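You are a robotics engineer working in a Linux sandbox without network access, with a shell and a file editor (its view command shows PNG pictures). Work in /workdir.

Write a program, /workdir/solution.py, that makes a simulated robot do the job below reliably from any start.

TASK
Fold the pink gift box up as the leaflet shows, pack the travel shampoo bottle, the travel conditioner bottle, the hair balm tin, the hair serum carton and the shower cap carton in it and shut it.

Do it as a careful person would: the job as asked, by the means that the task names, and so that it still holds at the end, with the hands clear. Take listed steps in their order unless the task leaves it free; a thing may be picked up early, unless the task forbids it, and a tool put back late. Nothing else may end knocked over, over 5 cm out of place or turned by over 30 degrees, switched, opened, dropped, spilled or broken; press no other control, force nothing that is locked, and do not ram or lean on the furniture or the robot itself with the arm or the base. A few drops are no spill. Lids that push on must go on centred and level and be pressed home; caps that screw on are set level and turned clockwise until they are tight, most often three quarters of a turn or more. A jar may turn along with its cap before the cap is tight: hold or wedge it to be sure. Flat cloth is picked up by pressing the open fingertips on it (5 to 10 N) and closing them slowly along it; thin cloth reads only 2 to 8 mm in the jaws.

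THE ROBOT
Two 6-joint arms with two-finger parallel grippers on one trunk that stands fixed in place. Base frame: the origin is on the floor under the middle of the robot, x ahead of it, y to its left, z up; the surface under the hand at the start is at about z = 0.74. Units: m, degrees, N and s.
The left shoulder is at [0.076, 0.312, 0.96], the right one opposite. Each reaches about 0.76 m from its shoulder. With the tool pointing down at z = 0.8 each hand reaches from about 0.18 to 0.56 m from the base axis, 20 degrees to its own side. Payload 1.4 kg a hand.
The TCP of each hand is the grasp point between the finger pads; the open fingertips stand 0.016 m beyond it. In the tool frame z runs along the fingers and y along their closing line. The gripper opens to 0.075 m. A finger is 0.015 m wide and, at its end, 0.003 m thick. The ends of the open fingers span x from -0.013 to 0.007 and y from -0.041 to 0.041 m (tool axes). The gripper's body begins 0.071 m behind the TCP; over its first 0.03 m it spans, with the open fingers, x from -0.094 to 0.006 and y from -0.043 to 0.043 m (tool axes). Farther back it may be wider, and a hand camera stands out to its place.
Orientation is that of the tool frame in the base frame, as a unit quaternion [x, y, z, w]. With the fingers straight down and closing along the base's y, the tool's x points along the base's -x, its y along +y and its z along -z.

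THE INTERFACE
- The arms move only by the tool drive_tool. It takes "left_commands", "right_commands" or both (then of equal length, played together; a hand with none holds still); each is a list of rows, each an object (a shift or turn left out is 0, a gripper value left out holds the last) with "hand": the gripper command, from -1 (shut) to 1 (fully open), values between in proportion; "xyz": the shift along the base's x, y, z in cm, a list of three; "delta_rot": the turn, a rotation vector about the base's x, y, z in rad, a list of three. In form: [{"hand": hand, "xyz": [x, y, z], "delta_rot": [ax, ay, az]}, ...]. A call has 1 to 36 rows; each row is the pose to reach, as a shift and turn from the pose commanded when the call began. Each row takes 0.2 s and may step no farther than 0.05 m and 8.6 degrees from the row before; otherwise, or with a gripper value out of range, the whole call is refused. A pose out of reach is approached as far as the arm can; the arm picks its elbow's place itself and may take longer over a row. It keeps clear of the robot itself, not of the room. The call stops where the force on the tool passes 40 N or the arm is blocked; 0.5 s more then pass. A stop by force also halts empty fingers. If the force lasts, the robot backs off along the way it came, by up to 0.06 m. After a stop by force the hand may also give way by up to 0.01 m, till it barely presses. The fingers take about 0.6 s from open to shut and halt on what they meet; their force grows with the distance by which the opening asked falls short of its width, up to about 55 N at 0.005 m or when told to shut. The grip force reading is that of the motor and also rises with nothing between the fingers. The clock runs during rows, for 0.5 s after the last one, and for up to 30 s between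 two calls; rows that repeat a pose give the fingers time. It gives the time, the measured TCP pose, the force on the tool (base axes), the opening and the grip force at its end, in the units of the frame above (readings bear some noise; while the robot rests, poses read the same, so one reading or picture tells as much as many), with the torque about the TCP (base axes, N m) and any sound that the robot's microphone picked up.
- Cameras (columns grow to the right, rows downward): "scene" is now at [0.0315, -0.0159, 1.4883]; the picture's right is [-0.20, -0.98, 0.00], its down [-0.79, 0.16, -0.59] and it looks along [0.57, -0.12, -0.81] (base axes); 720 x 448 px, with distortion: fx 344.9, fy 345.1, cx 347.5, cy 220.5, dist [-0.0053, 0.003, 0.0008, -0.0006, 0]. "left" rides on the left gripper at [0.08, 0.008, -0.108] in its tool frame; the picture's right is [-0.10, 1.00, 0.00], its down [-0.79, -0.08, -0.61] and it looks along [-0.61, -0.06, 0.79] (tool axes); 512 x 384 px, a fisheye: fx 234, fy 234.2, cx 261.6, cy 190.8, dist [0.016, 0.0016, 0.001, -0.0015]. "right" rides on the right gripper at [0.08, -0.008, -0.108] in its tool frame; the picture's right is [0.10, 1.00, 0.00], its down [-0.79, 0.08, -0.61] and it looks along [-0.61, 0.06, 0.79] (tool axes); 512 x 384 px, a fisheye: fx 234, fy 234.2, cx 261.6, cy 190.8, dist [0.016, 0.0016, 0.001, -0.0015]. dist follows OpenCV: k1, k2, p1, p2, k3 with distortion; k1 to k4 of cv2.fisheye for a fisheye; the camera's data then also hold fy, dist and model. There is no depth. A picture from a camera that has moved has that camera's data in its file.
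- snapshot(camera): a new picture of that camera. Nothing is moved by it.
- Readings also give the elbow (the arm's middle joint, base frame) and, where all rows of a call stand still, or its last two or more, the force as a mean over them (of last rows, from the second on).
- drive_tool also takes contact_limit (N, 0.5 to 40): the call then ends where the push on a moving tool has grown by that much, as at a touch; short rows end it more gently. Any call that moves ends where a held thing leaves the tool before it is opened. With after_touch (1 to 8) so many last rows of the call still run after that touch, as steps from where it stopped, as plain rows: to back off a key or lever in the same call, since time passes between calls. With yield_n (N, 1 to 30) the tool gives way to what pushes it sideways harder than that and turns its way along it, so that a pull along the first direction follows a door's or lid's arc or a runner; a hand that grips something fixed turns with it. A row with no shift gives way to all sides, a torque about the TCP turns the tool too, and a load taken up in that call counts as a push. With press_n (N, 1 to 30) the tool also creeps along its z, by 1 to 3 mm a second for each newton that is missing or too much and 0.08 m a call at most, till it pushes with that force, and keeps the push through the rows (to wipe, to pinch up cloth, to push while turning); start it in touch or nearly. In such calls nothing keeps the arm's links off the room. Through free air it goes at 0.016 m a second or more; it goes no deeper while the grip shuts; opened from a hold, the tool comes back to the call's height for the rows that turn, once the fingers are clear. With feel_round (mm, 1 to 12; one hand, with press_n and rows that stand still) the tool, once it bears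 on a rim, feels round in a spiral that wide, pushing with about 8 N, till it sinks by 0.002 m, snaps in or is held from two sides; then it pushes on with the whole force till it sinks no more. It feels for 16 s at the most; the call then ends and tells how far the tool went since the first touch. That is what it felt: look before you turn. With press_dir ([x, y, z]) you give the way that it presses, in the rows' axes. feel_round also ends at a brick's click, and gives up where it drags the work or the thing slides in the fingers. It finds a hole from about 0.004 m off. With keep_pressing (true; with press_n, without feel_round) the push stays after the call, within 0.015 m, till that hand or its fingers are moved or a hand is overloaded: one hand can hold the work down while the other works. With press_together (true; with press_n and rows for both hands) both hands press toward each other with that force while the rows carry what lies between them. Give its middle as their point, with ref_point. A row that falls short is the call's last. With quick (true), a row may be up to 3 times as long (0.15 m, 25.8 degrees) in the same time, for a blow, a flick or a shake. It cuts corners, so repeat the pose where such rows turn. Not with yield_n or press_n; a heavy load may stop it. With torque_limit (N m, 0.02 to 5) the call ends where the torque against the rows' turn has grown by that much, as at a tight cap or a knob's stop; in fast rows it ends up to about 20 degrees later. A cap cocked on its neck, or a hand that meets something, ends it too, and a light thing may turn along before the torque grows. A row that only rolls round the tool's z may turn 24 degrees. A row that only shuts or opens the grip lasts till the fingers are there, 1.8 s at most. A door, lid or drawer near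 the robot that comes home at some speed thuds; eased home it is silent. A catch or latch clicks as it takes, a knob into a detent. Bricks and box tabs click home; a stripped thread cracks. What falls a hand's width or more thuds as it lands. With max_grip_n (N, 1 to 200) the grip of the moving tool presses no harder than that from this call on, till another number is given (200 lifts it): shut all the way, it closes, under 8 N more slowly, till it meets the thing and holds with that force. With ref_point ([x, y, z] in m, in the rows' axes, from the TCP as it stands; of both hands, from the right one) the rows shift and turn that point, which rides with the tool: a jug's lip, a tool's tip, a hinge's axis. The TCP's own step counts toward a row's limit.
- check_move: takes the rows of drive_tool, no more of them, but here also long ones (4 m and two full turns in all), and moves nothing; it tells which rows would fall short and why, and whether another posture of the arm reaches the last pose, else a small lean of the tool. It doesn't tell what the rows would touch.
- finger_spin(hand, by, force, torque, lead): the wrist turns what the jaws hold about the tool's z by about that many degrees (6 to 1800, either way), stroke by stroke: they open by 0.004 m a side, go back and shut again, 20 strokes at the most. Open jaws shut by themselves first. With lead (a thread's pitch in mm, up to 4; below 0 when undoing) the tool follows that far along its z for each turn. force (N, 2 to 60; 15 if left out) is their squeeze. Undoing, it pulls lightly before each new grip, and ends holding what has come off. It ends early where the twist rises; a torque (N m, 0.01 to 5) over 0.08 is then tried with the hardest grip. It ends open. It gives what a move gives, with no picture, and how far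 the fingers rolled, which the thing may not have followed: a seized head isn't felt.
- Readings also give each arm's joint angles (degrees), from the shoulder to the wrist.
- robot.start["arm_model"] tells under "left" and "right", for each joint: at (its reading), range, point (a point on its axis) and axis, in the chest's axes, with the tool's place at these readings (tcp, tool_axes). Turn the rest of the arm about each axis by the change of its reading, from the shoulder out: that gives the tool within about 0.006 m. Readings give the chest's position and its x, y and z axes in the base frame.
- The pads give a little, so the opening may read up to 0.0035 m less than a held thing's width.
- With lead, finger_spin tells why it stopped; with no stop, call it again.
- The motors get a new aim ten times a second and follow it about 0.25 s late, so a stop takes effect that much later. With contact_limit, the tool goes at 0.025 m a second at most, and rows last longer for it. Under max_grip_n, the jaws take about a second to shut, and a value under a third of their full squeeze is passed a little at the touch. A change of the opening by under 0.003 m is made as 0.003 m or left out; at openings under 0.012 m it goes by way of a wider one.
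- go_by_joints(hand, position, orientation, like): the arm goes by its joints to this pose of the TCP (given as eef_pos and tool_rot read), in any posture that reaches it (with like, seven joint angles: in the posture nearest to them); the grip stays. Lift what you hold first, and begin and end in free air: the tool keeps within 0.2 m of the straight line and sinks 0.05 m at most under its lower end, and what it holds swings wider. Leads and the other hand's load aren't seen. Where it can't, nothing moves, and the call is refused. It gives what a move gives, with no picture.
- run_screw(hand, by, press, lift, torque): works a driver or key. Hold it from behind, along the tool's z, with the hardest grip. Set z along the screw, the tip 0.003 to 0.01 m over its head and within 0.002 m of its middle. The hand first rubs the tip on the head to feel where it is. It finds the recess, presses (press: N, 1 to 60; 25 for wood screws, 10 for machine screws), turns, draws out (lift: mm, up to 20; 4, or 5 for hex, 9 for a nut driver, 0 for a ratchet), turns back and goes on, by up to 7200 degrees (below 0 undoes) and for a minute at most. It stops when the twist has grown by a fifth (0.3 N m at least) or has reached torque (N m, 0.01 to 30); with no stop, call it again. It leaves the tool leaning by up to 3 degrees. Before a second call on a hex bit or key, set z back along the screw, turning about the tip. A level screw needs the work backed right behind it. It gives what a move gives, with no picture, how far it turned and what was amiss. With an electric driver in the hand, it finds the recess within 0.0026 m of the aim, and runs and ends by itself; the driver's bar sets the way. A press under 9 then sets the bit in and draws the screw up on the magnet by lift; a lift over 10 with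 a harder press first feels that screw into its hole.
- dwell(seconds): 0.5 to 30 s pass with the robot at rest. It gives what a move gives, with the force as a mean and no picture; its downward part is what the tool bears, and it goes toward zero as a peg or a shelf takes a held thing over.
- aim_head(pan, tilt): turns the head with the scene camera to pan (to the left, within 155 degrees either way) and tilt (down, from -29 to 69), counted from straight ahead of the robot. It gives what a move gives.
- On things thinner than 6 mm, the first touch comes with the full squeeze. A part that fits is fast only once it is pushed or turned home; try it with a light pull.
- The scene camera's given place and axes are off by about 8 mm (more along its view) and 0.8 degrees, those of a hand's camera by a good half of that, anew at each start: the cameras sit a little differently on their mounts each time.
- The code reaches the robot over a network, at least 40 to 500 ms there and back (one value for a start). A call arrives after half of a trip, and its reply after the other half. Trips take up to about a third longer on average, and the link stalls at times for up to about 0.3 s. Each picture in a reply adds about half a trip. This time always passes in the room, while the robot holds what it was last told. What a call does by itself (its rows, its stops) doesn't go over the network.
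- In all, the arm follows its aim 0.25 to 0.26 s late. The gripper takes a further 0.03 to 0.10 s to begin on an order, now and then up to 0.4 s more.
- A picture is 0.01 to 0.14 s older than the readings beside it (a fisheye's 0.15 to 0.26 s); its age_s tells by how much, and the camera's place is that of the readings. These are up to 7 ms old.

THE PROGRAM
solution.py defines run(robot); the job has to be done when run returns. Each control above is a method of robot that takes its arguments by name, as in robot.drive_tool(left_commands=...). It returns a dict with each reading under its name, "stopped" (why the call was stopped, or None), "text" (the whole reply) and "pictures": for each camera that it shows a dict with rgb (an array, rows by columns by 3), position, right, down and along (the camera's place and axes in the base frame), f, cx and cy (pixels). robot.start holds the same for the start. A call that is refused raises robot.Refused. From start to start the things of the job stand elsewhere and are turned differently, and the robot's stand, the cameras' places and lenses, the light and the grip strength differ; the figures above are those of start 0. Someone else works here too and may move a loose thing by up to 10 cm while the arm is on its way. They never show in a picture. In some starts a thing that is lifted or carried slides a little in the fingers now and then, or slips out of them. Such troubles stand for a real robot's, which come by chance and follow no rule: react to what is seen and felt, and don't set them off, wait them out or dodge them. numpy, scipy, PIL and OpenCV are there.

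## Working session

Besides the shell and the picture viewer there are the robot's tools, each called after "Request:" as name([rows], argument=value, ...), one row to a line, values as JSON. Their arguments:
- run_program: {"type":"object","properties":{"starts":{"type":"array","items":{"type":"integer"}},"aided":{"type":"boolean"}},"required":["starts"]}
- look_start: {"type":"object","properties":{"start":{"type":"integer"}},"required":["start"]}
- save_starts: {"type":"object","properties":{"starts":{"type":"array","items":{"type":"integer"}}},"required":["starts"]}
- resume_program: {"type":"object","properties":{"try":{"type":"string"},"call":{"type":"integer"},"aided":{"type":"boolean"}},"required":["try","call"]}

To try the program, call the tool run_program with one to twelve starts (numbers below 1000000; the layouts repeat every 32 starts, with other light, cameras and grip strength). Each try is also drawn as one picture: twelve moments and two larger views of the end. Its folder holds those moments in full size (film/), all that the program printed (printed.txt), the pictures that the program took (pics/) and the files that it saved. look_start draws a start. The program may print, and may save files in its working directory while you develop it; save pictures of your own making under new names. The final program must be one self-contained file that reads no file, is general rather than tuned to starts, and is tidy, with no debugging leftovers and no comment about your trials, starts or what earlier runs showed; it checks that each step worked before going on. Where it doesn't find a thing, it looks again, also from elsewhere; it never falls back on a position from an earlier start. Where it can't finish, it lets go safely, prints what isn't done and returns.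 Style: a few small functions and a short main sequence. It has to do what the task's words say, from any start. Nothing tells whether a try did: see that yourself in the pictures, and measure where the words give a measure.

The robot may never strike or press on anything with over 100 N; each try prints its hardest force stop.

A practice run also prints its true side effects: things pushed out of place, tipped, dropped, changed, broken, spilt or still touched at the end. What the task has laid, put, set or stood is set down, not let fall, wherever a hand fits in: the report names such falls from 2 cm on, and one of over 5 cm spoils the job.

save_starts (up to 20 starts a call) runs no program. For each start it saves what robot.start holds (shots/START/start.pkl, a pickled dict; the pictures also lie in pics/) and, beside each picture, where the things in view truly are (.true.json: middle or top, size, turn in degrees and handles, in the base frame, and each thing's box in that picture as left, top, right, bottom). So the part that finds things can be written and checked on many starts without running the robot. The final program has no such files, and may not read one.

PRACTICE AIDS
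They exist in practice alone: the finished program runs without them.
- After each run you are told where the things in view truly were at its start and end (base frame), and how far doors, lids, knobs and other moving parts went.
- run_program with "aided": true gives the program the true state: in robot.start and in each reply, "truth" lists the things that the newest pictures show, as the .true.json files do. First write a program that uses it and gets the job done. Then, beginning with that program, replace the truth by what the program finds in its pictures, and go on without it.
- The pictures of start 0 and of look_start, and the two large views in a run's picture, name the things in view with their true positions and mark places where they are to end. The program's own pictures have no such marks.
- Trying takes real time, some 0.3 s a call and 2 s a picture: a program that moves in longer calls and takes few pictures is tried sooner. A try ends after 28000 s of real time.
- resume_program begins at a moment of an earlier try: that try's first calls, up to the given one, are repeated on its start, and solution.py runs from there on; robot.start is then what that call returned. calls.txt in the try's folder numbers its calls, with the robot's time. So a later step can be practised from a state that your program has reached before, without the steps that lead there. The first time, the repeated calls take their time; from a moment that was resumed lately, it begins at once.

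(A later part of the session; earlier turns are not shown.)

```bash
cd /workdir; ./lg 068 6 17 19 | sed -n '1,/== -> F/p' | cut -c1-170 | head -90
```

```text
== 17 set the box down call 288 robot 642s
289 set_do1558 r[-2 -1 -2]F[-1 0 -1]o40
290 carry:1075 l[-5 2 -7]F[0 0 1]o8 | box[7 8 4 1 1]
291 carry:1077 l[-7 6 -10]F[1 -1 -7]o8 | box[6 8 1 1 0]
 = locate err[-6 -1 0] 
293 releas1042 l[-5 3 -5]F[0 -1 2]o8 | box[7 0 3 0 1]
294 set_gr633 l[-4 3 -3]F[-1 0 0]o36 | box[7 0 1 0 0]
295 releas1044 l[-2 1 -4]F[0 0 1]o36
296 travel660 r[-1 0 0]F[1 -1 0]o75 | BW4
== -> True RS89 LS89 RF90 LF90 RB93 LB89 FW90 WT80 IW99 BW4 LID6 RW81 LW96 FL65
== 18 pack the items call 296 robot 656s
 = find_items green[-6 -1 0] blue[-7 -2 0] white[-7 -1 0] purple[-7 -4 0] orange[-7 -4 0]
 = locate err[-6 -1 0] 
 = find_items purple[-7 2 -2] orange[-7 1 0] blue[-8 3 0]
302 grasp:907 l[1 0 2]F[-1 0 1]o60 | purple[302 359 0 90 0]
303 set_gr633 l[0 0 0]F[0 1 0]o0
304 set_gr633 l[0 0 0]F[0 -1 0]o56
305 let_go919 l[-1 -1 -1]F[-1 0 1]o56
 = find_items green[-6 -1 0] blue[-7 -2 0] white[-7 -1 0] orange[-7 -4 0] purple[-8 -6 0]
 = locate err[-6 -1 0] 
 = find_items purple[-8 -2 0] orange[-8 -1 0]
311 grasp:907 l[2 1 1]F[-1 -1 2]o60
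312 set_gr633 l[1 1 0]F[0 0 0]o36
313 grasp:909 l[-2 0 -2]F[1 0 2]o36 | purple[301 357 66 90 0]
 = locate err[-6 -1 0] 
315 put:926 l[-44 36 -36]a4F[1 -1 0]o36 | purple[393 -44 32 -4 4]
316 put:926 l[-39 33 6]a4F[0 0 -6]o36 | purple[393 -44 5 -5 3]
317 set_gr633 l[-42 33 -7]a4F[0 0 -4]o41 | purple[393 -44 3 -4 0]
318 let_go919 l[1 -2 1]F[-3 3 0]o41 | purple[392 -41 3 -5 0]
 = find_items green[-6 -1 0] blue[-7 -2 0] white[-7 -1 0] orange[-7 -4 0] purple[-6 -2 1]
 = locate err[-6 -1 0] 
 = find_items blue[-8 0 -2] white[-9 -2 0] green[-11 -3 2]
324 grasp:907 l[3 -1 2]F[-1 1 0]o66
325 set_gr633 l[1 0 0]F[0 1 0]o41
326 grasp:909 l[-2 -1 -2]F[-1 0 0]o41 | blue[339 202 66 3 1]
 = locate err[-6 -1 0] 
328 put:926 l[0 2 0]F[2 -2 1]o41 | blue[368 7 70 -4 0]
329 put:926 l[2 0 2]F[0 0 0]o41 | blue[369 6 3 -4 0]
330 set_gr633 l[1 0 2]F[1 0 0]o47 | purple[392 -44 3 -3 0]
331 let_go919 l[0 0 -4]F[0 0 1]o47
 = find_items green[-6 -1 0] white[-8 -1 0] orange[-7 -4 0] blue[-4 -1 0] purple[-6 -2 -1]
 = locate err[-6 -1 0] 
 = find_items green[-6 -1 0] orange[-6 1 -2]
337 grasp:907 l[2 -1 3]F[-1 0 -1]o60
338 set_gr633 l[0 0 1]F[-1 0 1]o36
339 grasp:909 l[-2 -1 -3]F[-2 0 1]o36 | orange[391 289 64 89 0]
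 = locate err[-6 -1 0] 
341 put:926 l[-29 21 -32]a6F[-1 1 0]o36 | orange[410 -12 36 176 6]
342 put:926 l[-23 17 21]a4F[-1 -2 -12]o36 | orange[415 -16 23 176 4]
343 set_gr633 l[-21 15 11]a4F[1 -2 -8]o41 | orange[418 -18 23 177 18]
344 let_go919 l[1 0 4]F[-3 1 -1]o41 | orange[431 -11 17 -172 19]
 = find_items green[-6 -1 0] white[-8 -1 0] blue[-6 -1 -2]
 = locate err[-6 -1 0] 
 = find_items white[-7 -3 0] green[-6 1 -2]
350 grasp:907 l[2 1 3]F[0 0 0]o75
351 set_gr633 l[0 1 0]F[0 0 1]o50
352 grasp:909 l[-1 1 -4]F[0 -1 2]o50 | white[439 171 65 -100 0]
 = locate err[-6 -1 0] 
354 put:926 l[0 1 1]F[4 -3 0]o50 | white[358 -62 73 -86 0]
355 put:926 l[2 1 19]F[-1 0 -6]o50 | white[358 -63 23 -86 0]
356 set_gr633 l[3 -2 12]F[-1 0 -5]o56 | white[359 -67 20 -84 31]
357 let_go919 l[-2 2 -5]F[1 0 0]o56 | white[357 -67 17 -85 47]
 = find_items green[-6 -1 0] blue[-6 0 -2] orange[5 1 2]
 = locate err[-6 -1 0] 
 = find_items green[-7 0 0]
363 grasp:907 l[1 0 4]F[0 0 0]o50
364 set_gr633 l[0 0 1]F[0 0 -1]o25
365 grasp:909 l[0 -1 -5]F[-3 0 0]o25 | green[532 241 63 -124 0]
 = locate err[-6 -1 0] 
367 put:926 l[-11 9 -15]a4F[2 -1 0]o25 | green[437 17 55 176 4]
368 put:926 l[1 1 27]F[-3 0 -10]o25 | green[449 9 32 176 9]
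369 set_gr633 l[6 -4 22]F[0 -1 -6]o31 | orange[434 -12 18 -173 21] green[462 2 29 174 21]
370 let_go919 l[-14 9 -27]F[-1 1 0]o31 | orange[431 -10 17 -172 19] green[464 23 21 175 30]
 = find_items white[567 122 0] blue[-6 -1 -2]
 = locate err[-6 -1 0] 
 = find_items none
 = find_items white[567 122 0] blue[-6 -1 -2]
 = locate err[-6 -1 0] 
379 travel660 l[1 2 5]F[3 -1 -1]o0
 = find_items none
 = find_items blue[-6 -1 -2]
 = find_items none
 = find_items none
 = find_items none
 = find_items blue[-7 -1 -2]
 = locate err[-6 -1 0] 
== -> False RS89 LS89 RF90 LF90 RB93 LB89 FW90 WT80 IW99 BW4 LID6 RW81 LW96 FL65
```

```bash
cd /workdir; ./lg 068 3 19 | sed -n '1,/== -> F/p' | cut -c1-190 | head -50; ./lg 068 4 19 | sed -n '1,/== -> F/p' | cut -c1-190 | head -50 | tail -n +8 | head -12
```

```text
== 19 shut the lid call 373 robot 898s
 = locate err[-5 -4 0] 
376 take:1064 l[-4 3 -3]F[-1 -1 0]o45 | blue[358 11 15 175 51]
377 set_gr633 l[-4 2 -4]F[-1 1 -1]o9 | box[5 6 1 -1 0] purple[433 -74 3 -6 0] white[358 -61 3 5 0] blue[359 11 13 -179 38]
378 take:1066 l[-5 3 -5]F[-1 1 -8]o9
 = locate err[-5 -4 1] 
380 settle640 r[0 0 0]F[0 0 0]o75 | box[5 4 1 -1 0]
382 swing_1492 l[-4 9 -5]F[-2 1 -1]o9 r[1 -1 -1]F[1 -1 0]o75 | box[5 12 9 0 5] purple[434 -65 14 -6 5] orange[427 -19 10 -8 5] white[359 -53 14 5 5] green[450 20 7 -5 5] blue[359 21 18 -178 
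383 swing_1494 r[-1 2 0]F[0 0 1]o75 | box[6 15 9 1 5] LW94 LID10
384 swing_1495 l[-7 7 -5]F[0 -2 -10]o9 r[-1 5 2]F[0 0 1]o75 | box[6 13 1 1 0] purple[435 -66 3 -5 0] orange[428 -20 3 -7 0] white[360 -55 3 6 0] green[451 19 3 -4 0] blue[360 18 13 -177 37]
385 swing_1496 r[0 1 1]F[-2 0 0]o75 | LID31
386 swing_1498 r[-4 2 -4]F[0 -1 -1]o36 | FL77 LID37
387 releas1042 l[-5 8 -2]F[1 -1 1]o9
388 set_gr633 l[-1 5 1]F[0 0 0]o35
389 releas1044 l[0 2 -2]F[-1 0 -1]o35
390 swing_1501 l[1 1 -1]F[0 0 0]o74
391 swing_1502 r[15 11 48]a8F[1 3 -10]o30 | box[29 45 1 6 0] purple[464 -35 3 1 0] orange[453 11 3 -1 0] white[389 -31 3 12 0] green[472 53 3 2 0] blue[383 42 13 -169 35] FL67 LID42 RW75
392 view:680 scene | LB90
 = locate err[-6 -3 1] 
393 tuck_f1514 l[1 10 9]F[1 -5 -8]o66 | box[10 -7 1 9 0] purple[475 -40 3 10 0] orange[457 4 3 8 0] green[469 48 3 11 0] blue[382 23 13 -159 34] FL117
394 tuck_f1515 r[3 4 11]F[0 2 -4]o0 | box[14 20 1 1 0] purple[474 -19 3 2 0] orange[462 27 3 1 0] green[481 72 3 2 0] blue[392 59 12 -162 30] BW70 LID22
395 tuck_f1520 l[-1 -10 0]F[-2 2 0]o62 r[3 5 11]F[-1 3 -4]o0
396 tuck_f1520 l[-6 -7 -5]F[0 0 1]o56 r[3 6 11]F[-1 2 -4]o0 | box[14 22 1 0 0]
397 tuck_f1520 l[-4 -8 -3]F[0 0 0]o52 r[3 7 11]F[0 2 -2]o0
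398 tuck_f1520 l[-4 -7 -3]F[0 1 -1]o52 r[3 7 11]F[1 2 -3]o0
399 tuck_f1520 l[-4 -6 -2]F[-1 0 0]o52 r[3 7 11]F[0 1 -3]o0
400 tuck_f1520 l[-3 -6 0]F[0 1 1]o52 r[3 7 11]F[0 2 -4]o0
401 tuck_f1522 l[-10 9 -9]F[0 -1 0]o63 r[3 5 10]F[0 0 -2]o0 | box[14 24 1 0 0] purple[474 -16 3 2 0] orange[462 30 3 0 0] green[482 75 3 1 0] blue[393 62 12 -162 30] BW67 LB88
402 tuck_f1524 l[-10 8 -13]F[0 0 -2]o59 | LID24
403 tuck_f1525 l[-13 10 -19]a4F[0 0 -1]o59 r[4 6 8]F[0 2 -1]o0 | blue[392 64 2 -164 0] BW65
404 tuck_f1526 l[-1 2 -3]F[0 -1 -1]o59 r[0 0 -3]F[-1 0 1]o0 | BW58
405 travel660 l[0 1 1]F[1 2 0]o74 | FL67
406 travel660 r[0 1 0]F[1 -1 1]o75 | LID18
407 view:680 scene | white[399 -13 3 13 0]
 = locate err[126 -76 -41] LID17/18
== -> False RS89 LS89 RF90 LF90 RB93 LB87 FW90 WT82 IW97 BW58 LID18 RW75 LW94 FL66
426 swing_1492 l[-4 8 -7]F[-1 1 2]o8 r[0 -1 -2]F[-2 0 1]o75 | box[-7 6 9 1 5] purple[378 -47 21 173 85] orange[404 -20 10 167 5] white[327 -68 30 43 77] green[432 16 7 175 5] blue[348 12 19 
427 swing_1494 r[-3 3 -1]F[-1 1 1]o75 | white[328 -68 29 48 77] LW93 LID6
428 swing_1495 l[-5 9 -5]F[3 -4 -11]o8 r[-2 5 1]F[0 0 0]o75 | box[-5 6 1 1 0] purple[379 -49 11 173 90] orange[405 -21 3 167 0] white[328 -71 18 35 82] green[433 16 3 175 0] blue[349 9 15 17
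429 swing_1496 r[0 2 1]F[-2 0 -1]o75 | LID17
430 swing_1498 r[-3 5 0]F[1 1 -2]o36 | FL83 LID21
431 releas1042 l[-4 8 -4]F[-2 0 1]o8
432 set_gr633 l[-3 6 -4]F[-1 0 0]o34
433 releas1044 l[0 3 -2]F[0 1 0]o34
434 swing_1501 l[0 0 -2]F[-1 0 0]o74 | box[-5 4 1 1 0]
435 swing_1502 r[17 11 48]a8F[1 2 -10]o30 | box[17 39 1 7 0] purple[407 -20 11 179 90] orange[430 11 3 174 0] white[359 -48 18 36 82] green[453 51 3 -178 0] blue[368 35 14 175 24] FL66 LID42
436 view:680 scene | LB91 BW91
 = locate err[7 4 0] 
```

```bash
cd /workdir; for s in 1 2 3 4 5; do echo "-- $s"; ./lg 068 $s 18 | grep -E 'put:|STOP|slide_|let_go.*\|' | sed -E 's/F\[[^]]*\]//' | cut -c1-120 | awk '/put:/{n++; if(n%2==1 && $0!~/STOP/) next} 1' | head -22; done
```

```text
-- 1
317 put:926 l[-22 17 5]o36 | purple[405 -49 3 176 0]
331 put:926 l[1 0 2]o41 | blue[369 10 3 175 1]
344 put:926 l[2 0 3]o25 | green[450 13 6 176 0]
357 put:926 l[0 -2 17]o50 | white[361 -61 22 -26 3]
359 let_go919 l[0 1 -3]o56 | purple[408 -48 3 173 0]
365 slide_875 l[-15 3 -18]a4o0 | orange[638 84 0 114 0]
366 slide_877 l[-21 3 -18]a5o0 | orange[624 94 0 136 0]
372 slide_875 l[-4 1 0]o0
373 slide_877 l[-1 1 0]o0 | orange[537 179 0 142 0]
382 put:926 l[0 -2 20]o36 | orange[436 -32 23 176 0]
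384 let_go919 l[-1 1 -3]o41 | orange[434 -25 17 178 51]
-- 2
344 put:926 l[-23 16 0]a6o35 | orange[403 -21 5 176 3]
346 let_go919 l[0 0 -4]o41 | orange[404 -24 3 174 0]
357 put:926 l[-43 35 17]a5o35 | purple[379 -47 22 -4 3]
359 let_go919 l[0 1 -6]o41 | purple[378 -61 11 -2 90]
370 put:926 l[1 -1 17]o25 | green[434 4 22 176 2]
383 put:926 l[0 -1 34]o50 | white[344 -67 39 5 0]
396 put:926 l[2 -2 19]o41 | blue[354 0 22 176 1]
398 let_go919 l[-2 1 -4]o48 | blue[343 3 14 176 24]
-- 3
310 put:926 l[12 -7 26]a4o35 | orange[425 -23 3 -6 0]
318 slide_875 l[-2 -1 1]o0
319 slide_877 l[2 -1 0]o0 | white[357 170 0 -13 0]
328 put:926 l[0 -1 2]o50 | white[358 -64 5 5 0]
341 put:926 l[6 -3 41]a9o36 | purple[417 -62 26 -5 2] STOP stopped in row 5 (left hand): the arm was blocked; the comman
355 put:926 l[0 1 2]o25 | green[450 8 4 -5 1]
368 put:926 l[0 -1 19]o41 | blue[367 5 22 174 1]
-- 4
349 put:926 l[-27 18 2]a5o35 | orange[401 -21 4 174 3]
351 let_go919 l[4 -2 1]o41 | orange[404 -25 3 173 0]
364 put:926 l[-47 35 18]a5o35 | purple[379 -50 22 174 3]
365 set_gr633 l[-50 37 10]a6o41 | purple[377 -57 13 172 79] STOP stopped in row 1 (left hand): the force on the tool pas
380 put:926 l[-1 -2 34]o50 | white[342 -69 38 38 6]
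393 put:926 l[-3 3 1]o25 | orange[403 -26 3 170 0] green[429 6 4 174 1]
401 slide_875 l[-4 1 0]o0
402 slide_877 l[5 -2 1]o0 | blue[559 215 -1 -89 0]
412 put:926 l[2 -2 17]o40 | blue[354 0 22 174 1]
-- 5
324 put:926 l[-46 35 1]a4o35 | purple[382 -50 3 173 2]
326 let_go919 l[5 -2 10]o41 | purple[381 -46 3 171 0]
332 slide_875 l[-2 0 -1]o0
333 slide_877 l[-1 3 -1]o0 | orange[304 229 0 179 0]
337 slide_875 l[-2 0 -1]o0
338 slide_877 l[2 2 0]o0 | orange[332 278 0 -169 0]
342 slide_875 l[-1 0 0]o0
343 slide_877 l[3 1 0]o0 | orange[353 327 0 -160 0]
352 put:926 l[-25 18 20]o35 | orange[406 -22 23 173 1]
354 let_go919 l[0 0 -3]o41 | orange[407 -12 11 174 90]
365 put:926 l[8 -4 44]a4o25 | green[439 1 39 -6 1]
367 let_go919 l[-11 6 -29]o32 | orange[401 -9 11 172 90] green[429 6 45 -7 34]
378 put:926 l[0 -1 34]o41 | blue[361 -1 38 173 1]
386 slide_875 l[-8 -3 13]o0
387 slide_877 l[-21 -1 -17]a4o0 | white[579 316 15 -94 82]
```

```bash
cd /workdir; ./lg 068 1 14 | cut -c1-200; ./lg 068 3 12 13 | cut -c1-160; for s in 0 2 5; do ./lg 068 $s 4 | sed -n '1,/== -> F/p' | sed -E 's/l\[[^o]*o0 //' | grep -E 'raise|fold_f|lever_1..4' | cut -c1-100 | tail -n +2; done
```

```text
== 14 fold the flap call 276 robot 580s
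277 fold_f1422 r[0 0 0]F[-1 0 0]o75
 = locate err[-4 -8 0] BW36/38 LID16/12
279 fold_f1425 r[0 1 2]F[0 0 -1]o75
280 set_gr633 r[0 1 1]F[1 0 0]o2
281 fold_f1430 r[2 0 1]F[2 0 -2]o2 | FL98 LID8
282 fold_f1432 r[2 -5 5]a14F[-1 1 -1]o2 | FL113 LID0 STOP stopped in row 4 (right hand): the force on the tool passed its limit at 40 N (t
283 settle640 r[0 0 0]F[-1 0 0]o2
284 fold_f1433 r[3 1 1]F[-1 0 -3]o2 | FL84
285 set_gr633 r[3 1 1]F[1 0 0]o40 | FL60 LID4
286 fold_f1435 r[0 -1 -2]F[0 0 1]o40
 = locate err[-3 -9 0] BW0/38 LID3/4
== -> True RS89 LS89 RF90 LF90 RB93 LB92 FW90 WT86 IW94 BW38 LID4 RW65 LW66 FL60
== 12 fold the far wing call 250 robot 596s
251 carry:1075 l[-5 6 -8]F[1 0 2]o9 | box[4 1 3 0 1]
252 carry:1077 l[-9 0 -10]F[0 1 -9]o9 | box[-1 -3 1 0 0]
 = locate err[-3 -7 0] 
254 roll_w1389 r[-1 -2 1]F[3 1 1]o75 | box[3 7 1 0 0]
 = locate err[-3 -5 0] BW40/40 LID17/18
256 roll_w1391 r[1 0 2]F[0 1 0]o75 | box[3 5 1 0 0]
257 roll_w1392 r[0 -1 1]F[2 0 0]o2
258 roll_w1394 r[1 1 0]F[-2 1 -1]o2 | LW125 LID21
259 roll_w1395 r[0 -1 1]F[-1 0 -1]o2 | LW69
260 set_gr633 r[0 0 1]F[1 1 0]o40 | LW66 LID18
261 roll_w1397 r[0 -1 -3]F[1 0 0]o40
== -> True RS90 LS89 RF90 LF90 RB94 LB87 FW90 WT82 IW98 BW40 LID18 LW66
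127 fold_f1209 r[-1 1 2]F[3 0 -1]o75 | box[-11 2 9 -1 5] RS5
128 fold_f1210 r[-8 4 2]F[-6 3 0]o75
129 raise_1139 r[-4 5 6]F[-9 2 -7]o75 | box[-11 2 1 -1 0] LS32 RS-0 BW0
130 raise_1144 r[3 5 3]F[-8 2 0]o75
131 raise_1144 r[12 5 7]F[-9 3 0]o68 | box[-11 1 7 -1 3] LS34 RS3
132 raise_1147 r[1 0 1]F[1 1 1]o75 | box[-11 1 3 -1 1] LS14 RS1
145 fold_f1209 r[6 1 7]F[-2 0 -1]o75 | box[-8 2 12 0 7] RS7
146 fold_f1210 r[-4 4 3]F[-9 2 -1]o75 | box[-7 2 9 0 5]
147 raise_1139 r[-3 4 7]F[-7 4 -7]o75 | box[-7 2 1 0 0] LS33 RS-0 BW0
148 raise_1144 r[4 5 4]F[-10 3 -2]o75
149 raise_1144 r[12 4 6]F[-9 3 -2]o68 | box[-8 2 5 0 2] LS38 RS2
150 raise_1147 r[0 -2 1]F[2 0 0]o75 | box[-8 2 3 0 1] LS12
131 fold_f1209 r[2 0 5]F[-2 -1 0]o75 | box[-4 -4 11 -1 6] RS6
132 fold_f1210 r[-7 3 2]F[-4 4 0]o75
133 raise_1139 r[-4 4 5]F[-8 4 -8]o75 | box[-3 -4 1 -1 0] LS32 RS-0 BW0
134 raise_1144 r[4 4 2]F[-9 3 -2]o75
135 raise_1144 r[12 4 5]F[-8 3 -2]o68 | box[-4 -4 6 -1 3] LS36 RS3
136 raise_1147 r[-1 -2 0]F[2 0 0]o75 | box[-4 -4 3 -1 1] LS15 RS1
```

```bash
cd /workdir; wc -l src/*
```

```text
  226 src/a_model.py
  245 src/b_see.py
  325 src/c_rig.py
  172 src/d_items.py
  137 src/e_hold.py
  352 src/f_fold.py
   79 src/g_shut.py
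   57 src/h_main.py
 1593 total
```

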